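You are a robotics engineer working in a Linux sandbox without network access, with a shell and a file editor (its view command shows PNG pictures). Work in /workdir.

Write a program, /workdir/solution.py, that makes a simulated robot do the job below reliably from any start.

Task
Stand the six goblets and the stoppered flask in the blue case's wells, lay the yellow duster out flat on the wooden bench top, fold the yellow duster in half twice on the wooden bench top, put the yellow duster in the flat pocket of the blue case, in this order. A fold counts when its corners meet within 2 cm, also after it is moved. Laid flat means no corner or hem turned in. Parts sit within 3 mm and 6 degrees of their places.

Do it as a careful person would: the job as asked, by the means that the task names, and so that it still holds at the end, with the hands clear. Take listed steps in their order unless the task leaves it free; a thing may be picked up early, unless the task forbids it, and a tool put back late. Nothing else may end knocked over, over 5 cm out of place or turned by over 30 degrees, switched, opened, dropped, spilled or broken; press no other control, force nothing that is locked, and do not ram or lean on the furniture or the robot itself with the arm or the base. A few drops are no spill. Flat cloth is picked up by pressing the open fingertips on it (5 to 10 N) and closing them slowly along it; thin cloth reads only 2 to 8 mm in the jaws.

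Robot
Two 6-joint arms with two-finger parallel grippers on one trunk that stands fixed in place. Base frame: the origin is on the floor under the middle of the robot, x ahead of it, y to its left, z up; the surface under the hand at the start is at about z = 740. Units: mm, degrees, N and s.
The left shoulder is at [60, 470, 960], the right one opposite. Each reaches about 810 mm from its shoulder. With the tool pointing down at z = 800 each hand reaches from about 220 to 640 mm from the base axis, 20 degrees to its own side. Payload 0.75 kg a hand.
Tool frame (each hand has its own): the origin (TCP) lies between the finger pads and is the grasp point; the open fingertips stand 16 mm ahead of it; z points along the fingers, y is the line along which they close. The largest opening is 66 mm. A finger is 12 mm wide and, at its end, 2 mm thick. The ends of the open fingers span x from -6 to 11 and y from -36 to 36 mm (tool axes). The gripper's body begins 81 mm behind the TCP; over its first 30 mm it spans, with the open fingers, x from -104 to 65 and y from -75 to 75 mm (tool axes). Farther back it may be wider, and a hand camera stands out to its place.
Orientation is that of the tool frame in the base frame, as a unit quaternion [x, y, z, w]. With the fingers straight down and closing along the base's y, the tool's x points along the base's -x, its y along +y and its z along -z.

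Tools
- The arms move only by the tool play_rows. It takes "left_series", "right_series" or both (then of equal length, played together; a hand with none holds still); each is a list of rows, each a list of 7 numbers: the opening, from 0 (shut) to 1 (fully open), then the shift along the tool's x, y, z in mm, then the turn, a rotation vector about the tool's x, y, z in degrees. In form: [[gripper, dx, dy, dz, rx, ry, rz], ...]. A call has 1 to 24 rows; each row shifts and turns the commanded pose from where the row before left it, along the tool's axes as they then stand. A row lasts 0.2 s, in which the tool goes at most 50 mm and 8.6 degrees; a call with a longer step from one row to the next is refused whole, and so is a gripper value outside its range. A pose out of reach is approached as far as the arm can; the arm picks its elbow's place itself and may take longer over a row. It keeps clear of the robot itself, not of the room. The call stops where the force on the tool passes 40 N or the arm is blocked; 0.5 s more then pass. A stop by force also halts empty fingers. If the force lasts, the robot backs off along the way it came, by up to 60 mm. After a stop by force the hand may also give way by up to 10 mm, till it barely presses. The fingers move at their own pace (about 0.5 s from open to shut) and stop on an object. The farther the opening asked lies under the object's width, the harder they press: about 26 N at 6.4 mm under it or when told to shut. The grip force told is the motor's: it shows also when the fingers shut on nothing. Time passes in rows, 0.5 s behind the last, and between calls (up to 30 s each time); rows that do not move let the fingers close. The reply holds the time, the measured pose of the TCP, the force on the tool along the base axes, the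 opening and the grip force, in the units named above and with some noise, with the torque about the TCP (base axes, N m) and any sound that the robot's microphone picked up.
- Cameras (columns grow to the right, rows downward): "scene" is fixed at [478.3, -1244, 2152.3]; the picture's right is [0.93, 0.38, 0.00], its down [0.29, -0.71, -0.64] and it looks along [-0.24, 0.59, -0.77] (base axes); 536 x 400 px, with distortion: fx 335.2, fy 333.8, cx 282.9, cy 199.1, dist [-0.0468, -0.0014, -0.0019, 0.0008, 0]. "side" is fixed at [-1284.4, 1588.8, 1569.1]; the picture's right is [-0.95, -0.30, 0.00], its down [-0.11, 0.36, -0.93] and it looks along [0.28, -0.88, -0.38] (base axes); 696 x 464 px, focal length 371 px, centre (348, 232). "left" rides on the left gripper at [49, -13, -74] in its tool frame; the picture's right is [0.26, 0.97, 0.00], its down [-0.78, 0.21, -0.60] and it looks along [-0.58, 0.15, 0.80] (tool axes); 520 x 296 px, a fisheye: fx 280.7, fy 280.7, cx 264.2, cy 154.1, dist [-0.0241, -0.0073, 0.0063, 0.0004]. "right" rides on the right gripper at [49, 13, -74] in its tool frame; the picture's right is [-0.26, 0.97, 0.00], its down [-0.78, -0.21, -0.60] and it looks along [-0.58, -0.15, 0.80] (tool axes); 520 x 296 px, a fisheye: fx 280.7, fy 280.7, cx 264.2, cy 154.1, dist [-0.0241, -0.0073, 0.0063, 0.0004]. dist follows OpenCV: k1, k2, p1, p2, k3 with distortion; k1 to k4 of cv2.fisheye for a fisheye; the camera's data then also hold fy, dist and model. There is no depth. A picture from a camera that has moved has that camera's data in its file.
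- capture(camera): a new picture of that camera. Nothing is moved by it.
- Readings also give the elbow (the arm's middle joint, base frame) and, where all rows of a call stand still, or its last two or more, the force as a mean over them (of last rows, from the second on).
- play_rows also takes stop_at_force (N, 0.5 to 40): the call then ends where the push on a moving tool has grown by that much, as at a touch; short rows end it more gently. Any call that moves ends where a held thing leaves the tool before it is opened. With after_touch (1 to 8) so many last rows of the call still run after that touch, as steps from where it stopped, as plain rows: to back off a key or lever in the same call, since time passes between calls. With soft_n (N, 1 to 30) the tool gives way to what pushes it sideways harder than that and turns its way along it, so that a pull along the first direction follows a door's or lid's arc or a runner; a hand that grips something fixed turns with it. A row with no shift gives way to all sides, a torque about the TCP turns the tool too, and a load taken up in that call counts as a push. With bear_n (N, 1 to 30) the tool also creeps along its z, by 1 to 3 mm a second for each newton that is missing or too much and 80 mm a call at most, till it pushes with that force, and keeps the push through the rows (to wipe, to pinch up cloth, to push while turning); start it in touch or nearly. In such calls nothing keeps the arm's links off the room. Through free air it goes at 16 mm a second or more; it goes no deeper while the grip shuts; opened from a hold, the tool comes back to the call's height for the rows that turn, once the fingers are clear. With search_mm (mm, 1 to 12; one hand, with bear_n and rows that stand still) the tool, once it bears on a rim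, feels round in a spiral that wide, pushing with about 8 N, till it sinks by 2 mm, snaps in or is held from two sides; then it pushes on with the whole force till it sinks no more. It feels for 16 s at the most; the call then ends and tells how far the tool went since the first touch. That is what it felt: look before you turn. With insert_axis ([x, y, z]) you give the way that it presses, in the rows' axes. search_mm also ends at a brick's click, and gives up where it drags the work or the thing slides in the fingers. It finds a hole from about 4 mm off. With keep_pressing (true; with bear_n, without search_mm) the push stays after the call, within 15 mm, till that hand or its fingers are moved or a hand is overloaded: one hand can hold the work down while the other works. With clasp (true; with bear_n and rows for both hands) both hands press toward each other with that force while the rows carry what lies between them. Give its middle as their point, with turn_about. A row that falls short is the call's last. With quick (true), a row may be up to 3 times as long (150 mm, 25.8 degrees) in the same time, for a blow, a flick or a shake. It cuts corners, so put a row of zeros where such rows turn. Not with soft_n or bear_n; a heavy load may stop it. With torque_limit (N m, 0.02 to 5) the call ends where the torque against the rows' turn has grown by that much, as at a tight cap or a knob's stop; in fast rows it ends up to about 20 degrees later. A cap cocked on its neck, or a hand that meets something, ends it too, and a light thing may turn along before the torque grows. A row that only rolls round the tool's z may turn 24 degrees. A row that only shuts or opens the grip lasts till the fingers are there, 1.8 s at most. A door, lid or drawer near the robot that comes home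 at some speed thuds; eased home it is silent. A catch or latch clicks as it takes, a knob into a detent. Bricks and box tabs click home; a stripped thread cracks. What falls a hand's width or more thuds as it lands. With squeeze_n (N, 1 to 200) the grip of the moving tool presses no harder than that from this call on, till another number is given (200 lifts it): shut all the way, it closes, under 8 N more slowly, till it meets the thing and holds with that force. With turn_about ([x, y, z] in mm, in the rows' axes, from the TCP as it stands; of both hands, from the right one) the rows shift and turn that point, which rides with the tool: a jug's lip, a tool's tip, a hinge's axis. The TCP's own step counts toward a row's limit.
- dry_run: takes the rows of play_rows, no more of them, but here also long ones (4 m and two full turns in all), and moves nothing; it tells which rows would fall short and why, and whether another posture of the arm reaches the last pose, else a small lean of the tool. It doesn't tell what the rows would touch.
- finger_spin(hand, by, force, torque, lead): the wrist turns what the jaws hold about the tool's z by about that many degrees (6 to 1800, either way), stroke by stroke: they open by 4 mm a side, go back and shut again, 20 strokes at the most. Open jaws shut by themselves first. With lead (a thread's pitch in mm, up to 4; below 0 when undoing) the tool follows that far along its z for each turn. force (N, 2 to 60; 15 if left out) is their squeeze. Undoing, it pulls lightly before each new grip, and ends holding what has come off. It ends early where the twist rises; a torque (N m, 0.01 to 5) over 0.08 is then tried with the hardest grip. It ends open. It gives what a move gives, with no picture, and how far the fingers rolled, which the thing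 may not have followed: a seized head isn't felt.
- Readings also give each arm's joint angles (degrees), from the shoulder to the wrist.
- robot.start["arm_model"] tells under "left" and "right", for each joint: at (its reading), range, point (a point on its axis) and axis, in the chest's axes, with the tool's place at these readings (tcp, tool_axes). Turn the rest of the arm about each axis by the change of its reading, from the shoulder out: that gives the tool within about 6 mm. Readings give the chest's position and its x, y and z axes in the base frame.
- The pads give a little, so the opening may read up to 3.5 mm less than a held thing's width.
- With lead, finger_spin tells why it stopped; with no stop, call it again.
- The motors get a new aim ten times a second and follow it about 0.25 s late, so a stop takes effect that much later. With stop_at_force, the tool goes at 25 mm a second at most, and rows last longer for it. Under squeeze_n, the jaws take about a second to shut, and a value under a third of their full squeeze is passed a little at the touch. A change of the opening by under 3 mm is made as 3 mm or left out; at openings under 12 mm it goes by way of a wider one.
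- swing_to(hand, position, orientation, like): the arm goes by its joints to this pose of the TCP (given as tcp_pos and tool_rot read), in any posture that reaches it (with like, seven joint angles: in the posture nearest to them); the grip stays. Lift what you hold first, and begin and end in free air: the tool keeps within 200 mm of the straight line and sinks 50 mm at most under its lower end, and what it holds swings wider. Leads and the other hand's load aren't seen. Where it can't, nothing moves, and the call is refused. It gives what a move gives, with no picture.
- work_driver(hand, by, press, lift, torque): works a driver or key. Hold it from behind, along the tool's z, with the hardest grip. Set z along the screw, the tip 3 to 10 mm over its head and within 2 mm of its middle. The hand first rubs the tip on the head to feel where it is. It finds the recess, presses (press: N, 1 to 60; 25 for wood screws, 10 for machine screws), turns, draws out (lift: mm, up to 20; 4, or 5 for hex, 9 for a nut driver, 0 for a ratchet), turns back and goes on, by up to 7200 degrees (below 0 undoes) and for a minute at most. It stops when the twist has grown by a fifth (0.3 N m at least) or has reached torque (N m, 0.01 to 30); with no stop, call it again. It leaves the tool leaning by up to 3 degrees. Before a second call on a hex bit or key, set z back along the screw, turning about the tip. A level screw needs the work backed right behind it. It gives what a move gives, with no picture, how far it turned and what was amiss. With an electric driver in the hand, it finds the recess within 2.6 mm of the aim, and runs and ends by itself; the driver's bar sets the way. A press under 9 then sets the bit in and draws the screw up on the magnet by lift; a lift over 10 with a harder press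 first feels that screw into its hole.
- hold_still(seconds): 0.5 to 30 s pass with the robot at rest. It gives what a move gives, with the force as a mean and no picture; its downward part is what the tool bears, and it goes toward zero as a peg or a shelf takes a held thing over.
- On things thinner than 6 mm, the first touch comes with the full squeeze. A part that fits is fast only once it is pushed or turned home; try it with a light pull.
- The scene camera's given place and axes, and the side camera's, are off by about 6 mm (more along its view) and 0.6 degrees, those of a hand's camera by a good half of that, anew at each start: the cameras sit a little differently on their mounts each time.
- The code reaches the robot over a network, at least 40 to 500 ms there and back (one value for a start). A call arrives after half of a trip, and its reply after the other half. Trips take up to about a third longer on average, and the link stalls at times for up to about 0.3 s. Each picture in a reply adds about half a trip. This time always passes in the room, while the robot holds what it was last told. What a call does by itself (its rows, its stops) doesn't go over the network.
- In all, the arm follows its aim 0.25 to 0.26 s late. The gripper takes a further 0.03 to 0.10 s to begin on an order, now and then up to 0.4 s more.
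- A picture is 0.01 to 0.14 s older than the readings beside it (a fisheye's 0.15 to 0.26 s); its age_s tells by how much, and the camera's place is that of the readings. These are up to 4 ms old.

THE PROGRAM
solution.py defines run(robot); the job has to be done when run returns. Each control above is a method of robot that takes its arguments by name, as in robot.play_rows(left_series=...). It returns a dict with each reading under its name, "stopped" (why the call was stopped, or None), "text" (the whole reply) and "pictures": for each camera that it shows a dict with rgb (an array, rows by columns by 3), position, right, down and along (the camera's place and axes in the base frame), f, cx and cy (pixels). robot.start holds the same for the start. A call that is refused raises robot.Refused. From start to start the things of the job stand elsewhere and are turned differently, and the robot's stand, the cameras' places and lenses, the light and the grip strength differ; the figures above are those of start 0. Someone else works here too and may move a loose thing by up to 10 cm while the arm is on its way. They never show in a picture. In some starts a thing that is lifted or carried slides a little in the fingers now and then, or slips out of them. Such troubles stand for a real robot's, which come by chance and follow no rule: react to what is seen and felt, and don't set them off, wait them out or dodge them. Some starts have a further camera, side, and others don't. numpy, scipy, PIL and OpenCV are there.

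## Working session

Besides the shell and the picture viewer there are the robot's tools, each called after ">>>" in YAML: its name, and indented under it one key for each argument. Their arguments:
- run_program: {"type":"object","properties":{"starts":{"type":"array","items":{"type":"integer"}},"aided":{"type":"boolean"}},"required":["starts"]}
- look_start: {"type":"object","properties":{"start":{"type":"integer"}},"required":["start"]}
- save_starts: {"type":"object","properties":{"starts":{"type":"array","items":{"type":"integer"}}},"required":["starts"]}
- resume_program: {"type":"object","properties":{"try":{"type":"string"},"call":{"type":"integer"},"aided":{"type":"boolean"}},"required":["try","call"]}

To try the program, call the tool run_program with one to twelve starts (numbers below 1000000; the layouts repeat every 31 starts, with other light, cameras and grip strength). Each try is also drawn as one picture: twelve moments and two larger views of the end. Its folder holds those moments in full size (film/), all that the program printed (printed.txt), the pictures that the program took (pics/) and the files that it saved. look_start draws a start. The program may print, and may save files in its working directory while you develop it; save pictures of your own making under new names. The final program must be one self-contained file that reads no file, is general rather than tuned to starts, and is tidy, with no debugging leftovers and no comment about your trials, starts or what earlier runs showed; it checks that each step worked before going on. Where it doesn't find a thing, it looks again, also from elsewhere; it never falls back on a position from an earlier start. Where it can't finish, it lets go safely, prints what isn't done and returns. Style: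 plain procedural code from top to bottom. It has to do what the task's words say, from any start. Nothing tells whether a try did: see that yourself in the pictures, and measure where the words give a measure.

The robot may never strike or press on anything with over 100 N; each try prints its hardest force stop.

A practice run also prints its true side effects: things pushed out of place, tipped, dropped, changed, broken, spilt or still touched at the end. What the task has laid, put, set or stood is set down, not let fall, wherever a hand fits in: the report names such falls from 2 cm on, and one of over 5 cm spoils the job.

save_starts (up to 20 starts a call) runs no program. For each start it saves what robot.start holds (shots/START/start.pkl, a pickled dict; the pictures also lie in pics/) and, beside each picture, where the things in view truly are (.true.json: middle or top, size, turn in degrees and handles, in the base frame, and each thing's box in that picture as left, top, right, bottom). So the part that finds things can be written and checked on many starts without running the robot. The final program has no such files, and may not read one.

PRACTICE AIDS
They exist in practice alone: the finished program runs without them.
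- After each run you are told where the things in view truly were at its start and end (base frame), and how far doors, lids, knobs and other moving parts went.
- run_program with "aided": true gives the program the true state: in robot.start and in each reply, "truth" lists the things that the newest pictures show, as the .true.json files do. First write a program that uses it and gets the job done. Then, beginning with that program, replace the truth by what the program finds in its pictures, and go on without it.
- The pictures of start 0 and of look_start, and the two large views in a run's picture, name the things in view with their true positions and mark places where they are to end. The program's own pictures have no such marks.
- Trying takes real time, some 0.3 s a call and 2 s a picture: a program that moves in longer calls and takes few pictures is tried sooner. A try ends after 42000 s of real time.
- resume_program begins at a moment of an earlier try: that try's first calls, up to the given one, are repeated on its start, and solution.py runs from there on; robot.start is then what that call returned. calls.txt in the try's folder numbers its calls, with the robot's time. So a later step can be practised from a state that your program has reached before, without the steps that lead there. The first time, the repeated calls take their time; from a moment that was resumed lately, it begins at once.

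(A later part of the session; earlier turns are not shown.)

```bash
cd /workdir && cat src/f_flat.py && cat src/t_s1.py
```

```text
# ---------------------------------------------------------------- laying the duster out

GAP_X = 208.0                    # between the robot's plate and the bench, where cloth can hang down


def held_at(hand, spot, height, yaw):
    """The pose for holding cloth over a spot: at `height`, or as much higher as the case needs."""
    ahead = bearing(hand, spot)
    if hand == "right":
        slack = np.interp(length(np.asarray(spot) - shoulder(hand)[:2]), (660, 750), (28, 3))
        yaw = np.clip(yaw, ahead - slack, ahead + slack)
    for more in range(0, 150, 5):
        T = (tips_at if hand == "right" else leaning)(hand, spot, height + more, yaw)
        if T is not None and clearance(hand, T, 0) > 9:
            return T
    return None


def lead(tracks, speed=20.0, **options):
    """Lead the hands through their lists of poses in one smooth move."""
    paths, poses = {hand: [] for hand in tracks}, {hand: tool(hand) for hand in tracks}
    for goals in zip(*tracks.values()):
        goals = dict(zip(tracks, goals))
        if any(T is None for T in goals.values()):
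            raise GiveUp("the duster is out of reach")
        n = max(len(line(poses[hand], T, speed)) for hand, T in goals.items())
        for hand, T in goals.items():
            q = paths[hand][-1] if paths[hand] else ARM[hand]["q"]
            paths[hand] += (joint_path(hand, line(poses[hand], T, n=n), q)
                            or list(np.linspace(q, true_joints(hand, T, q), n + 1)[1:]))
        poses = goals
    return follow(paths, **options)


def pinch_spot(shape, corner, yaw):
    """The place nearest to a corner where both fingertips stand on the cloth, or None."""
    depth = cv2.distanceTransform(shape["patch"].astype(np.uint8), cv2.DIST_L2, 5)
    spots = level_grid(-45, 46, -45, 46, 0, 1.0)[..., :2].reshape(-1, 2) + corner["tip"]
    pads = [turn(2, yaw)[:2, :2] @ (x, y * (PINCH_OPENING / 2 + 1)) for x in (-4, 4) for y in (-1, 0, 1)]
    margin = np.min([sample(depth, (spots + pad - MAP_ORIGIN)[:, ::-1]) for pad in pads], axis=0)
    cost = np.linalg.norm(spots - corner["tip"], axis=1) + 4 * np.maximum(6 - margin, 0)
    return spots[cost.argmin()] if margin[cost.argmin()] > 2 else None


def corner_pinch(hand, shape, corner, turned):
    """A pinch at a corner with its pleat along one of the hems; after it the wrist can turn by `turned`."""
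    ahead, plans = bearing(hand, corner["tip"]), []
    for side in corner["sides"]:
        for flip in (0, 180):
            for off in (0, -8, 8, -16, 16):
                yaw = ahead + wrapped(heading(side) + flip + off - ahead)
                bend = max(abs(yaw - ahead), abs(yaw + turned - bearing(hand, (380, 330))) * (hand == "left"))
                if bend < 140:
                    plans.append((abs(off) + 0.1 * bend, yaw))
    for _, yaw in sorted(plans):
        spot = pinch_spot(shape, corner, yaw)
        T = None if spot is None else pinch_pose(hand, spot, yaw)
        if T is not None:
            return T
    return None


def tail_of(shape, held):
    """The place of the cloth that trails farthest behind where it is held, and its corner if it is one."""
    points = shape["outline"][~shape["doubtful"]]
    tail = points[np.argmin(points[:, 0] - 0.5 * np.linalg.norm(points - held[:2], axis=1))]
    corner = min(shape["corners"], key=lambda c: length(c["tip"] - tail), default=None)
    dev_print("tail", tail.round(), "held", held.round(), corner and (corner["tip"].round(), round(corner["angle"]), round(heading(corner["inward"])), corner["runs"])); dev_report("")  #DEV
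    return tail, corner if corner is not None and length(corner["tip"] - tail) < 15 and tail[0] > 222 else None


def right_hand_place(yaws, xs):
    """A spot beside the board and a yaw for which the right hand can pinch, with room for error."""
    for slack in (9, 6, 3, 0):
        for yaw in yaws:
            for x in xs:
                for y in board_side() + np.arange(55, 90, 5):
                    errors = np.vstack([np.zeros(3), slack * np.eye(3), -slack * np.eye(3)]) * (1, 1, 0.7)
                    if all(pinch_pose("right", (x + dx, y + dy), yaw + turned) is not None for dx, dy, turned in errors):
                        return np.array([x, y]), yaw
    raise GiveUp("the right hand cannot reach the bench beside the case")


def take_hem(shape, away_from):
    """Pinch the cloth near its outline, a little way from the place that lies farthest from `away_from`."""
    outline = shape["outline"]
    far = int(np.linalg.norm(outline - away_from, axis=1).argmax())
    sides = [outline[(far + s * np.arange(4, 130)) % len(outline)] for s in (1, -1)]
    runs = [straight_run(side) for side in sides]
    depth = cv2.distanceTransform(shape["patch"].astype(np.uint8), cv2.DIST_L2, 5)
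    for k in np.argsort(runs)[::-1]:
        for at in range(int(np.clip(runs[k] - 14, 55, 85)), 30, -10):
            middle, along, _ = fit_line(sides[k][at - 12:at + 12])
            spot = middle + 26 * (1 - 2 * k) * np.array([-along[1], along[0]])
            T = pinch_pose("left", spot, nearest_yaw("left", spot, heading(along)))
            if T is not None and depth[tuple(np.rint(spot - MAP_ORIGIN).astype(int))] > 21:
                return pinch("left", T)
    return pinch("left", pinch_pose("left", shape["middle"], bearing("left", shape["middle"])))


def swing_joints(hand, goal):
    """Go by the joints to these motor angles, also through the straight wrist."""
    for _ in range(4):
        anchor(hand)
        if not follow({hand: joint_line(hand, goal)}, rest=1):
            return


def first_corner():
    """With the duster hanging from the left hand: clamp its lowest corner from below with the right hand."""
    place, yaw = np.array([380.0, 110.0, 1040.0]), yaw_of("left")
    spot, height = place[:2], 590.0
    lead({"left": [leaning("left", tip_of("left")[:2], 330, yaw)]}, speed=28)
    for _ in range(3):
        lead({"left": [leaning("left", spot, height, yaw)]}, speed=25, rest=5)
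        corner = lowest_corner(place)
        if corner is None:
            return False
        R = aimed(bearing("right", corner), 140)
        T = pose(corner + 17 * UP - 4 * R[:, 0] - 3 * R[:, 2], R)
        path = joint_path("right", line(shifted(T, -90 * R[:, 2]), T, 14), BENT_BACK + true_joints("right", tool("right"), USUAL) * [1, 1, 1, 0, 0, 0])
        if path is None or abs(corner[2] - place[2]) > 60:
            spot, height = spot + (place - corner)[:2], min(height + place[2] - corner[2], 700)
            continue
        back = aimed(bearing("right", corner), 45)
        go("right", pose(corner - 190 * toward(bearing("right", corner)) - 40 * UP, back))
        swing_joints("right", path[0])
        follow({"right": path}, rest=2)
        dev_print("clamp miss", gap(tool("right"), T).round(1), ARM["right"]["q"].round()); snap("right")  #DEV
        clamp("right")
        dev_scene(); dev_print("corners in tool", carry(inverse(tool("right")), dev_cloth()).round().tolist(), ARM["right"]["width"]); dev_mark("clamped")  #DEV
        if holds_cloth("right"):
            return True
        set_grip("right", FULL)
        follow({"right": path[::-1]})
    return False


def clamp(hand):
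    ARM[hand]["grip"] = 0.0
    play({hand: [[width / FULL, 0, 0, 0, 0, 0, 0] for width in (54, 42, 30, 18, 6, 0, 0)]})


def swing_level():
    """Bring the two hands from one above the other to side by side, with the cloth between them."""
    apart, yaw = tip_of("left") - tip_of("right"), yaw_of("left")
    goal = true_joints("right", held_at("right", (320, board_side() + 30), 290, 85), USUAL)
    for _ in range(4):
        path = joint_line("right", goal)
        path = list(np.linspace(ARM["right"]["q"], goal, max(len(path), 20) + 1)[1:])
        now = unit(tip_of("left") - tip_of("right"))
        tips = [carry(true_tool("right", q), FINGERTIP) + (length(apart) - 25) * unit(now + k * ((0.15, 1, 0) - now))
                for q, k in zip(path, np.linspace(0, 1, len(path) + 1)[1:])]
        poses = [leaning("left", tip[:2], tip[2] - BENCH, yaw) for tip in tips]
        if not follow({"right": path, "left": joint_path("left", poses)}):
            return
        for hand in ARM:
            anchor(hand)


def second_corner():
    """Hang the duster between the two hands, and move the left hand to its lowest corner."""
    y, yaw = board_side() + 45, yaw_of("left")
    span = min(length(tip_of("left") - tip_of("right")), 300)
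    stations = [(200, 290, 230, 290), (200, 150, 230, 150), (300, 135, 320, 125), (390, 90, 450, 50)]
    lead({"right": [held_at("right", (x, y), height, 85) for x, height, _, _ in stations],
          "left": [held_at("left", (x, y + span - 10), height, yaw) for _, _, x, height in stations]}, speed=25)
    dev_scene(); dev_report("draped"); dev_mark("draped2")  #DEV
    let_go(["left"], rise=110)
    for _ in range(5):
        shape = glance("left", (BENCH_EDGE + 10, y + 150))
        if shape is None:
            return None
        held = tip_of("right")
        tail, corner = tail_of(shape, held)
        if tail[0] > 258:
            break
        lead({"right": [held_at("right", held[:2] + min(275 - tail[0], 50) * toward(-30)[:2], held[2] - BENCH, 85)]}, speed=14, rest=1)
    if corner is None:
        return None
    hem = max(corner["sides"], key=lambda side: side @ (held[:2] - corner["tip"]))
    turned = wrapped(-90 - heading(hem))
    T = corner_pinch("left", shape, dict(corner, sides=[hem]), turned)
    if T is None:
        return None
    if not pinch("left", T):
        return let_go(["left"])
    return yaw_of("left") + turned


def held_line(x, height, span, yaws):
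    y = board_side() + np.interp(x, (300, 550), (55, 42))
    return {"right": held_at("right", (x, y), height, yaws["right"]),
            "left": held_at("left", (x, y + span), height, yaws["left"])}


def sweep(stations, span, yaws, speed=20.0):
    """Lead the held hem through stations (x, height) in one smooth move."""
    lines = [held_line(x, height, span, yaws) for x, height in stations]
    return lead({hand: [poses[hand] for poses in lines] for hand in ARM}, speed)


BENT_BACK = np.array([0, 0, 0, 0, -40, 0])

# How far the hands are ahead of the lower hem, and how high, while hanging cloth comes to lie on the bench.
LAYING = np.array([(0, 258), (37, 226), (86, 188), (158, 122), (218, 58), (242, 30), (290, 22)])


def hang(yaws):
    """Lift the duster clear of the bench with both hands and draw it taut; returns the span."""
    span = length(tip_of("left") - tip_of("right")) - 15
    sweep([(340, 200), (340, 330)], span, yaws)
    return stretch()


def lay_flat(yaws):
    """Hang the duster by the two held corners and draw it down flat toward the robot."""
    span = length(tip_of("left") - tip_of("right"))
    start = next(x for x in range(540, 400, -4) if all(held_line(x, h, span, yaws)["right"] is not None for h in (300, 258)))
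    sweep([(start, 300)], span, yaws)
    play({hand: still_rows(hand, 4) for hand in ARM})
    sweep([(max(start - ahead, 225), height) for ahead, height in LAYING], span, yaws)
    dev_scene(); dev_report("laid")  #DEV
    let_go(list(ARM))

def main(robot):
    dev_begin(robot)
    if not holds_cloth("left") and not holds_cloth("right"):
        park("right")
        shape = survey(np.array([480.0, 330.0]))
        ok = take_hem(shape, shape["middle"]); dev_mark("P")
        if not ok: return
    if not holds_cloth("right"):
        if not first_corner(): return
    if tip_of("left")[2] > 1150:
        swing_level(); truth_now("level"); snap("right"); dev_mark("level")
    for k in range(2):
        if "yaws" in WORLD: break
        ly = second_corner(); truth_now("C")
        if ly is None: return
        yaws = dict(left=ly, right=85)
        span = hang(yaws); truth_now("hung %d" % span)
        if span < 290: WORLD["yaws"] = yaws
        dev_mark("hung%d" % k)
    lay_flat(WORLD["yaws"])
    park("right"); survey(np.array([370.0, board_side() + 190])); dev_report("flat"); dev_mark("flat")
```

```bash
cd /workdir && cat src/e_cloth.py && cat src/d_cloth_see.py
```

```text
# ---------------------------------------------------------------- handling the duster

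PINCH_OPENING = 36.0
PINCH_INSET = 28.0               # from a corner, along its diagonal


def tip_of(hand):
    return carry(tool(hand), FINGERTIP)


def yaw_of(hand):
    return heading(tool(hand)[:2, 1]) - 90


def nearest_yaw(hand, spot, pleat):
    """Of the two yaws that make a pleat along `pleat`, the one that twists the wrist less."""
    ahead = bearing(hand, spot)
    return ahead + wrapped(2 * (pleat - ahead)) / 2


def tips_at(hand, spot, height, yaw, tilt=0.0):
    """The pose with the fingertips `height` over a spot of the bench, tilted as far as the reach needs."""
    tip = np.array([spot[0], spot[1], BENCH + height])
    for t in np.arange(tilt, 91, 2.0):
        R = aimed(yaw, t)
        T = pose(tip - R @ FINGERTIP, R)
        if reachable(hand, T) and reachable(hand, shifted(T, 8 * toward(bearing(hand, tip)))):
            return T
    return None


def leaning(hand, spot, height, yaw, least=0.0):
    """As tips_at, but leaning away from the shoulder whatever the yaw."""
    tip = np.array([spot[0], spot[1], BENCH + height])
    ahead = bearing(hand, tip)
    for lean in np.arange(least, 91, 2.0):
        R = aimed(ahead, lean) @ turn(2, ahead - yaw)
        T = pose(tip - R @ FINGERTIP, R)
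        if reachable(hand, T) and reachable(hand, shifted(T, 8 * toward(ahead))):
            return T
    return None


def together(goals, speed=25.0, n=None, **options):
    """Move the hands at once, each in a straight line to its pose."""
    if any(T is None for T in goals.values()):
        raise GiveUp("the duster is out of reach")
    n = n or max(len(line(tool(hand), T, speed)) for hand, T in goals.items())
    paths = {}
    for hand, T in goals.items():
        q, paths[hand] = ARM[hand]["q"], joint_path(hand, line(tool(hand), T, n=n))
        if paths[hand] is None:
            paths[hand] = list(np.linspace(q, true_joints(hand, T, q), n + 1)[1:])
    return follow(paths, **options)


def board_side():
    """How far to the left the board reaches."""
    return float(carry(WORLD["board"], [[-165, 107, 0], [165, 107, 0]])[:, 1].max())


def holds_cloth(hand):
    return ARM[hand]["grip"] == 0 and ARM[hand]["width"] > 0.7


def pinch_pose(hand, spot, yaw):
    """The pose for a pinch, if the arm reaches it and keeps clear there."""
    T = tips_at(hand, spot, 4, yaw)
    if T is None or T[2, 2] > -0.7 or clearance(hand, shifted(T, -4 * UP), PINCH_OPENING) < 7:
        return None
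    return T


def pinch(hand, T, opening=PINCH_OPENING, force=6):
    """Press the fingertips on the cloth, close them along it and lift a little."""
    if length(tool(hand)[:2, 3] - T[:2, 3]) > 60:
        go(hand, raised(hand, T, np.clip(tool(hand)[2, 3] - T[2, 3], 60, 170)), grip=opening)
    go(hand, raised(hand, T, 40), grip=opening)
    move(hand, T, speed=14)
    press = dict(bear_n=force, insert_axis=(T[:3, :3].T @ -UP).tolist())
    play({hand: still_rows(hand, 6)}, **press)
    dev_print("pinch", hand, carry(T, FINGERTIP).round(), "yaw", round(yaw_of(hand)), "tilt", round(np.degrees(np.arccos(-T[2, 2]))), "down", gap(tool(hand), T).round(1), ARM[hand]["force"])  #DEV
    for _ in range(3):
        widths = np.r_[np.arange(ARM[hand]["width"] - 4, 0, -4), 0, 0, 0]
        if not play({hand: [[w / FULL, 0.05 * (-1) ** k, 0, 0, 0, 0, 0] for k, w in enumerate(widths)]}, **press):
            break
    ARM[hand]["grip"] = 0.0
    dev_print(" shut", gap(tool(hand), T).round(1), "width", ARM[hand]["width"])  #DEV
    move(hand, raised(hand, T, 14), speed=12)
    anchor(hand)
    return holds_cloth(hand)


def let_go(hands, rise=70.0):
    for hand in hands:
        ARM[hand]["grip"] = 24.0
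    play({hand: still_rows(hand, 2) for hand in hands})
    together({hand: raised(hand, tool(hand), rise) for hand in hands}, speed=18)


def drag(spot, shift, swivel=0.0, opening=56.0):
    """Press the left fingertips on the cloth and draw it along the bench, turning it by `swivel`."""
    yaw = nearest_yaw("left", spot, heading(shift) - swivel / 2)
    T, end = pinch_pose("left", spot, yaw), pinch_pose("left", spot + shift, yaw + swivel)
    if T is None or end is None:
        return False
    go("left", raised("left", T, 45), grip=opening)
    move("left", T, speed=14)
    trace("left", [T] * 5 + line(T, end, n=int(min(length(shift) / 8 + 1, 17))), rest=1,
          bear_n=3, insert_axis=(T[:3, :3].T @ -UP).tolist())
    dev_print("drag", np.round(spot), np.round(shift), round(swivel), "miss", gap(tool("left"), end).round(1), ARM["left"]["force"])  #DEV
    move("left", raised("left", tool("left"), 45), speed=16)
    anchor("left")
    return True


def slide(frame, shift, swivel):
    """Shift and turn the flat duster, pulling it where it follows by itself."""
    middle, way = frame.mean(0), unit(shift)
    aside = np.clip(107 ** 2 * np.radians(swivel) / max(length(shift), 1), -85, 85) * np.array([way[1], -way[0]])
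    for ahead in (75, 55, 35, 15):
        arm = ahead * way + aside
        moved = shift + turn(2, swivel)[:2, :2] @ arm - arm
        if (middle + arm + moved)[0] > BENCH_EDGE + 35 and drag(middle + arm, moved, swivel):
            return


def stretch():
    """Draw the left hand outward till the cloth between the hands is taut; returns the span."""
    for _ in range(3):
        before = tip_of("left")
        outward = unit((before - tip_of("right")) * [1, 1, 0])
        play({"left": still_rows("left", 16)}, bear_n=2, insert_axis=(tool("left")[:3, :3].T @ outward).tolist())
        dev_print("stretch", (tip_of("left") - before).round(1), "span", round(length(tip_of("left") - tip_of("right"))), [(ARM[h]["width"], ARM[h]["force"]) for h in ARM])  #DEV
        if length(tip_of("left") - before) < 25:
            break
    span = length(tip_of("left") - tip_of("right"))
    move("left", shifted(tool("left"), -12 * outward))
    anchor("left")
    return span


# ---------------------------------------------------------------- seeing the duster

MAP_ORIGIN = np.array([130.0, -260.0])
MAP_SHAPE = (690, 1060)


def yellowness(view):
    """Over 1 where a pixel shows the duster, about 0 on the bench."""
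    r, g, b = np.moveaxis(cv2.GaussianBlur(view["image"], (0, 0), 0.7) + 6, -1, 0)
    hue = np.log(g / b) - 0.9 * np.log(r / g)
    wood = (np.abs(hue - 0.08) < 0.17) & (r > 1.1 * g) & (g > 1.1 * b) & (g > 60) & (r < 255)
    base, redness = (np.median(hue[wood]), np.median((r / g)[wood])) if wood.sum() > 500 else (0.06, 1.22)
    unclipped = np.where(r > 255, np.maximum(r, np.minimum(g, 240) * redness), r)
    score = (np.log(g / b) - 0.9 * np.log(unclipped / g) - base) / 0.2
    score = np.maximum(score, np.where(b < 0.96 * g, (g - 238) / 15, 0))
    return np.where((r > 0.95 * g) & (g > 35), np.minimum(score, 2), 0).astype(np.float32)


def map_points(cells):
    return np.asarray(cells, float) + MAP_ORIGIN


def bench_map(view, z=BENCH + 1):
    """The picture's yellowness on a 1 mm map of the level z; nan where it does not show."""
    x, y = MAP_ORIGIN
    grid = level_grid(x, x + MAP_SHAPE[0], y, y + MAP_SHAPE[1], z, 1.0)
    pixels = project(view, grid)
    score = np.where(ARM[view["hand"]]["fingers"], np.nan, yellowness(view)).astype(np.float32)
    flat = sample(score, pixels, np.nan)
    eye = view["T"][:3, 3]
    flat[np.hypot(grid[..., 0] - eye[0], grid[..., 1] - eye[1]) > 1.5 * (eye[2] - z)] = np.nan
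    return flat


def largest_patch(mask):
    """The largest joined part of a mask, with its holes filled."""
    mask = cv2.morphologyEx(mask.astype(np.uint8), cv2.MORPH_OPEN, disk(1))
    contours, _ = cv2.findContours(mask, cv2.RETR_EXTERNAL, cv2.CHAIN_APPROX_NONE)
    patch = np.zeros(mask.shape, np.uint8)
    if contours:
        cv2.drawContours(patch, [max(contours, key=cv2.contourArea)], -1, 1, -1)
    return patch > 0


def outline_of(patch):
    """Points 1 mm apart round a patch of the map, anticlockwise."""
    contour = max(cv2.findContours(patch.astype(np.uint8), cv2.RETR_EXTERNAL, cv2.CHAIN_APPROX_NONE)[0], key=len)
    points = gaussian_filter1d(map_points(contour[:, 0, ::-1]), 1.0, axis=0, mode="wrap")
    if np.sum(points[:, 0] * np.roll(points[:, 1], -1) - points[:, 1] * np.roll(points[:, 0], -1)) < 0:
        points = points[::-1]
    points = np.vstack([points, points[:1]])
    run = np.r_[0, np.cumsum(np.linalg.norm(np.diff(points, axis=0), axis=1))]
    return np.stack([np.interp(np.arange(0, run[-1], 1.0), run, column) for column in points.T], 1)


def cross2(a, b):
    return a[..., 0] * b[..., 1] - a[..., 1] * b[..., 0]


def fit_line(points):
    """A point on the line through points, its direction from first to last, and their scatter round it."""
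    middle = points.mean(0)
    along = np.linalg.svd(points - middle, full_matrices=False)[2][0]
    along = along * np.sign(along @ (points[-1] - points[0]) + 1e-9)
    return middle, along, float(np.std(cross2(along, points - middle)))


def straight_run(points):
    """How far points go on nearly straight from their first."""
    for n in range(20, len(points), 5):
        middle, along, _ = fit_line(points[:n])
        if np.abs(cross2(along, points[:n] - middle)).max() > 1.6 + 0.015 * n:
            return n - 5
    return len(points)


def find_corners(outline, doubtful):
    """The outline's pointed places, each with its angle, how blunt it is and how far its sides run straight."""
    count, corners = len(outline), []
    before, after = outline - np.roll(outline, 9, 0), np.roll(outline, -9, 0) - outline
    bend = np.degrees(np.arctan2(cross2(before, after), (before * after).sum(1)))
    for i in np.flatnonzero((bend > 38) & (bend == maximum_filter1d(bend, 17, mode="wrap"))):
        sides = [(i + s * np.arange(4, min(300, count // 2))) % count for s in (1, -1)]
        sides = [side[:np.argmax(np.r_[doubtful[side], True])] for side in sides]
        if doubtful[i] or min(map(len, sides)) < 22:
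            continue
        (p, a, rough_a), (q, b, rough_b) = (fit_line(outline[side[:22]]) for side in sides)
        angle = np.degrees(np.arctan2(cross2(a, b), a @ b)) % 360
        if not 25 < angle < 150:
            continue
        at = p + a * cross2(q - p, b) / cross2(a, b)
        corners.append(dict(at=at, tip=outline[i], sides=(a, b), inward=unit(a + b), angle=angle,
                            blunt=np.linalg.norm(outline - at, axis=1).min(), rough=max(rough_a, rough_b),
                            runs=[straight_run(outline[side]) + 4 for side in sides]))
    return corners


def shape_from(flat):
    """The duster as a map shows it, or None."""
    patch = largest_patch(np.nan_to_num(flat) > 1)
    if patch.sum() < 1500:
        return None
    outline = outline_of(patch)
    cells = np.rint(outline - MAP_ORIGIN).astype(int)
    doubtful = grown(np.isnan(flat) & ~patch, 3)[cells[:, 0], cells[:, 1]]
    return dict(patch=patch, outline=outline, doubtful=doubtful, area=float(patch.sum()),
                middle=map_points(np.argwhere(patch).mean(0)), corners=find_corners(outline, doubtful))


def frame_of(shape):
    """The four-sided figure that fits the duster's outline: its corners, anticlockwise from the near right."""
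    points = shape["outline"][~shape["doubtful"] & (shape["outline"][:, 0] > BENCH_EDGE + 6)]
    corners = cv2.boxPoints(cv2.minAreaRect(shape["outline"].astype(np.float32))).astype(float)
    corners = corners[np.argsort([(heading(c - corners.mean(0)) + 180) % 360 for c in corners])]
    for reach in (22, 10, 5):
        lines = []
        for a, b in zip(corners, np.roll(corners, -1, 0)):
            along = (points - a) @ (b - a) / length(b - a) ** 2
            near = points[(along > 0.1) & (along < 0.9) & (np.abs(cross2(unit(b - a), points - a)) < reach)]
            lines.append(fit_line(near)[:2] if len(near) > 0.3 * length(b - a) else (a, unit(b - a)))
        corners = np.array([p + u * cross2(q - p, v) / cross2(u, v) for (p, u), (q, v) in zip(lines[-1:] + lines, lines)])
    return corners


def steep_view(hand, spot, distance, turned=0.0):
    """A reachable pose that shows a spot of the bench as much from above as the arm can."""
    target = [spot[0], spot[1], BENCH]
    for tilt in range(-20, 41, 5):
        for swing in (0, -30, 30, -60, 60, -90):
            T = viewing_pose(hand, target, bearing(hand, target) + turned + SIDE[hand] * swing, tilt, distance)
            if reachable(hand, T) and length((T[:3, 3] - shoulder(hand))[:2]) > 215 and clearance(hand, T, FULL) > 20:
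                return T
    return None


def glance(hand, spot, distance=270.0):
    """The duster as one picture of a spot shows it."""
    T = steep_view(hand, spot, distance)
    if T is None:
        return None
    go(hand, T, grip=FULL, rest=2)
    flat = bench_map(snap(hand))
    shape = shape_from(flat)
    dev_shape(shape, flat, "glance", spot)  #DEV
    return shape


def survey(spot):
    """Map the duster with the left camera, looking again wherever its outline is hidden."""
    flat, shape = np.full(MAP_SHAPE, np.nan, np.float32), None
    for _ in range(5):
        T = steep_view("left", spot, 400)
        if T is None:
            break
        go("left", T, grip=FULL, rest=2)
        new = bench_map(snap("left"))
        flat = np.where(np.isnan(flat), new, flat)
        shape = shape_from(flat)
        if shape is None or shape["doubtful"].sum() < 6:
            break
        hidden = shape["outline"][shape["doubtful"]]
        far = hidden[np.argmax(np.linalg.norm(hidden - spot[:2], axis=1))]
        spot = hidden[np.linalg.norm(hidden - far, axis=1) < 120].mean(0)
    dev_shape(shape, flat)  #DEV
    return shape


def lowest_corner(middle):
    """Where the hanging duster ends below, by its outlines in three pictures of the right camera; None if unseen."""
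    axes = [np.arange(-111.0, 112, 3) + middle[0], np.arange(-111.0, 112, 3) + middle[1], np.arange(-150.0, 150, 3) + middle[2]]
    points = np.stack(np.meshgrid(*axes, indexing="ij"), -1).reshape(-1, 3)
    seen = np.zeros(len(points))
    for swing in (38, 0, -38):
        poses = [viewing_pose("right", middle, bearing("right", middle) + swing, tilt, 280) for tilt in range(54, 20, -3)]
        go("right", next(T for T in poses if reachable("right", T)), grip=FULL, rest=3)
        view = snap("right")
        cloth = largest_patch(yellowness(view) > 1) * 2.0 - 1
        votes = sample(np.where(ARM["right"]["fingers"], 0, cloth).astype(np.float32), project(view, points))
        points, seen = points[votes > -0.6], (seen + (votes > 0))[votes > -0.6]
    points = points[seen >= 2]
    if len(points) < 300:
        return None
    bottom = np.sort(points[:, 2])[5]
    tip = points[points[:, 2] < bottom + 4].mean(0)
    stem = points[(np.abs(points[:, 2] - bottom - 20) < 5) & (np.linalg.norm(points - tip, axis=1) < 45)]
    dev_print("lowest", tip.round(), bottom, "stem", stem.mean(0).round(), len(stem)); dev_report("truth")  #DEV
    return np.r_[(tip[:2] + 2 * stem[:, :2].mean(0)) / 3, bottom] if len(stem) else None
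```

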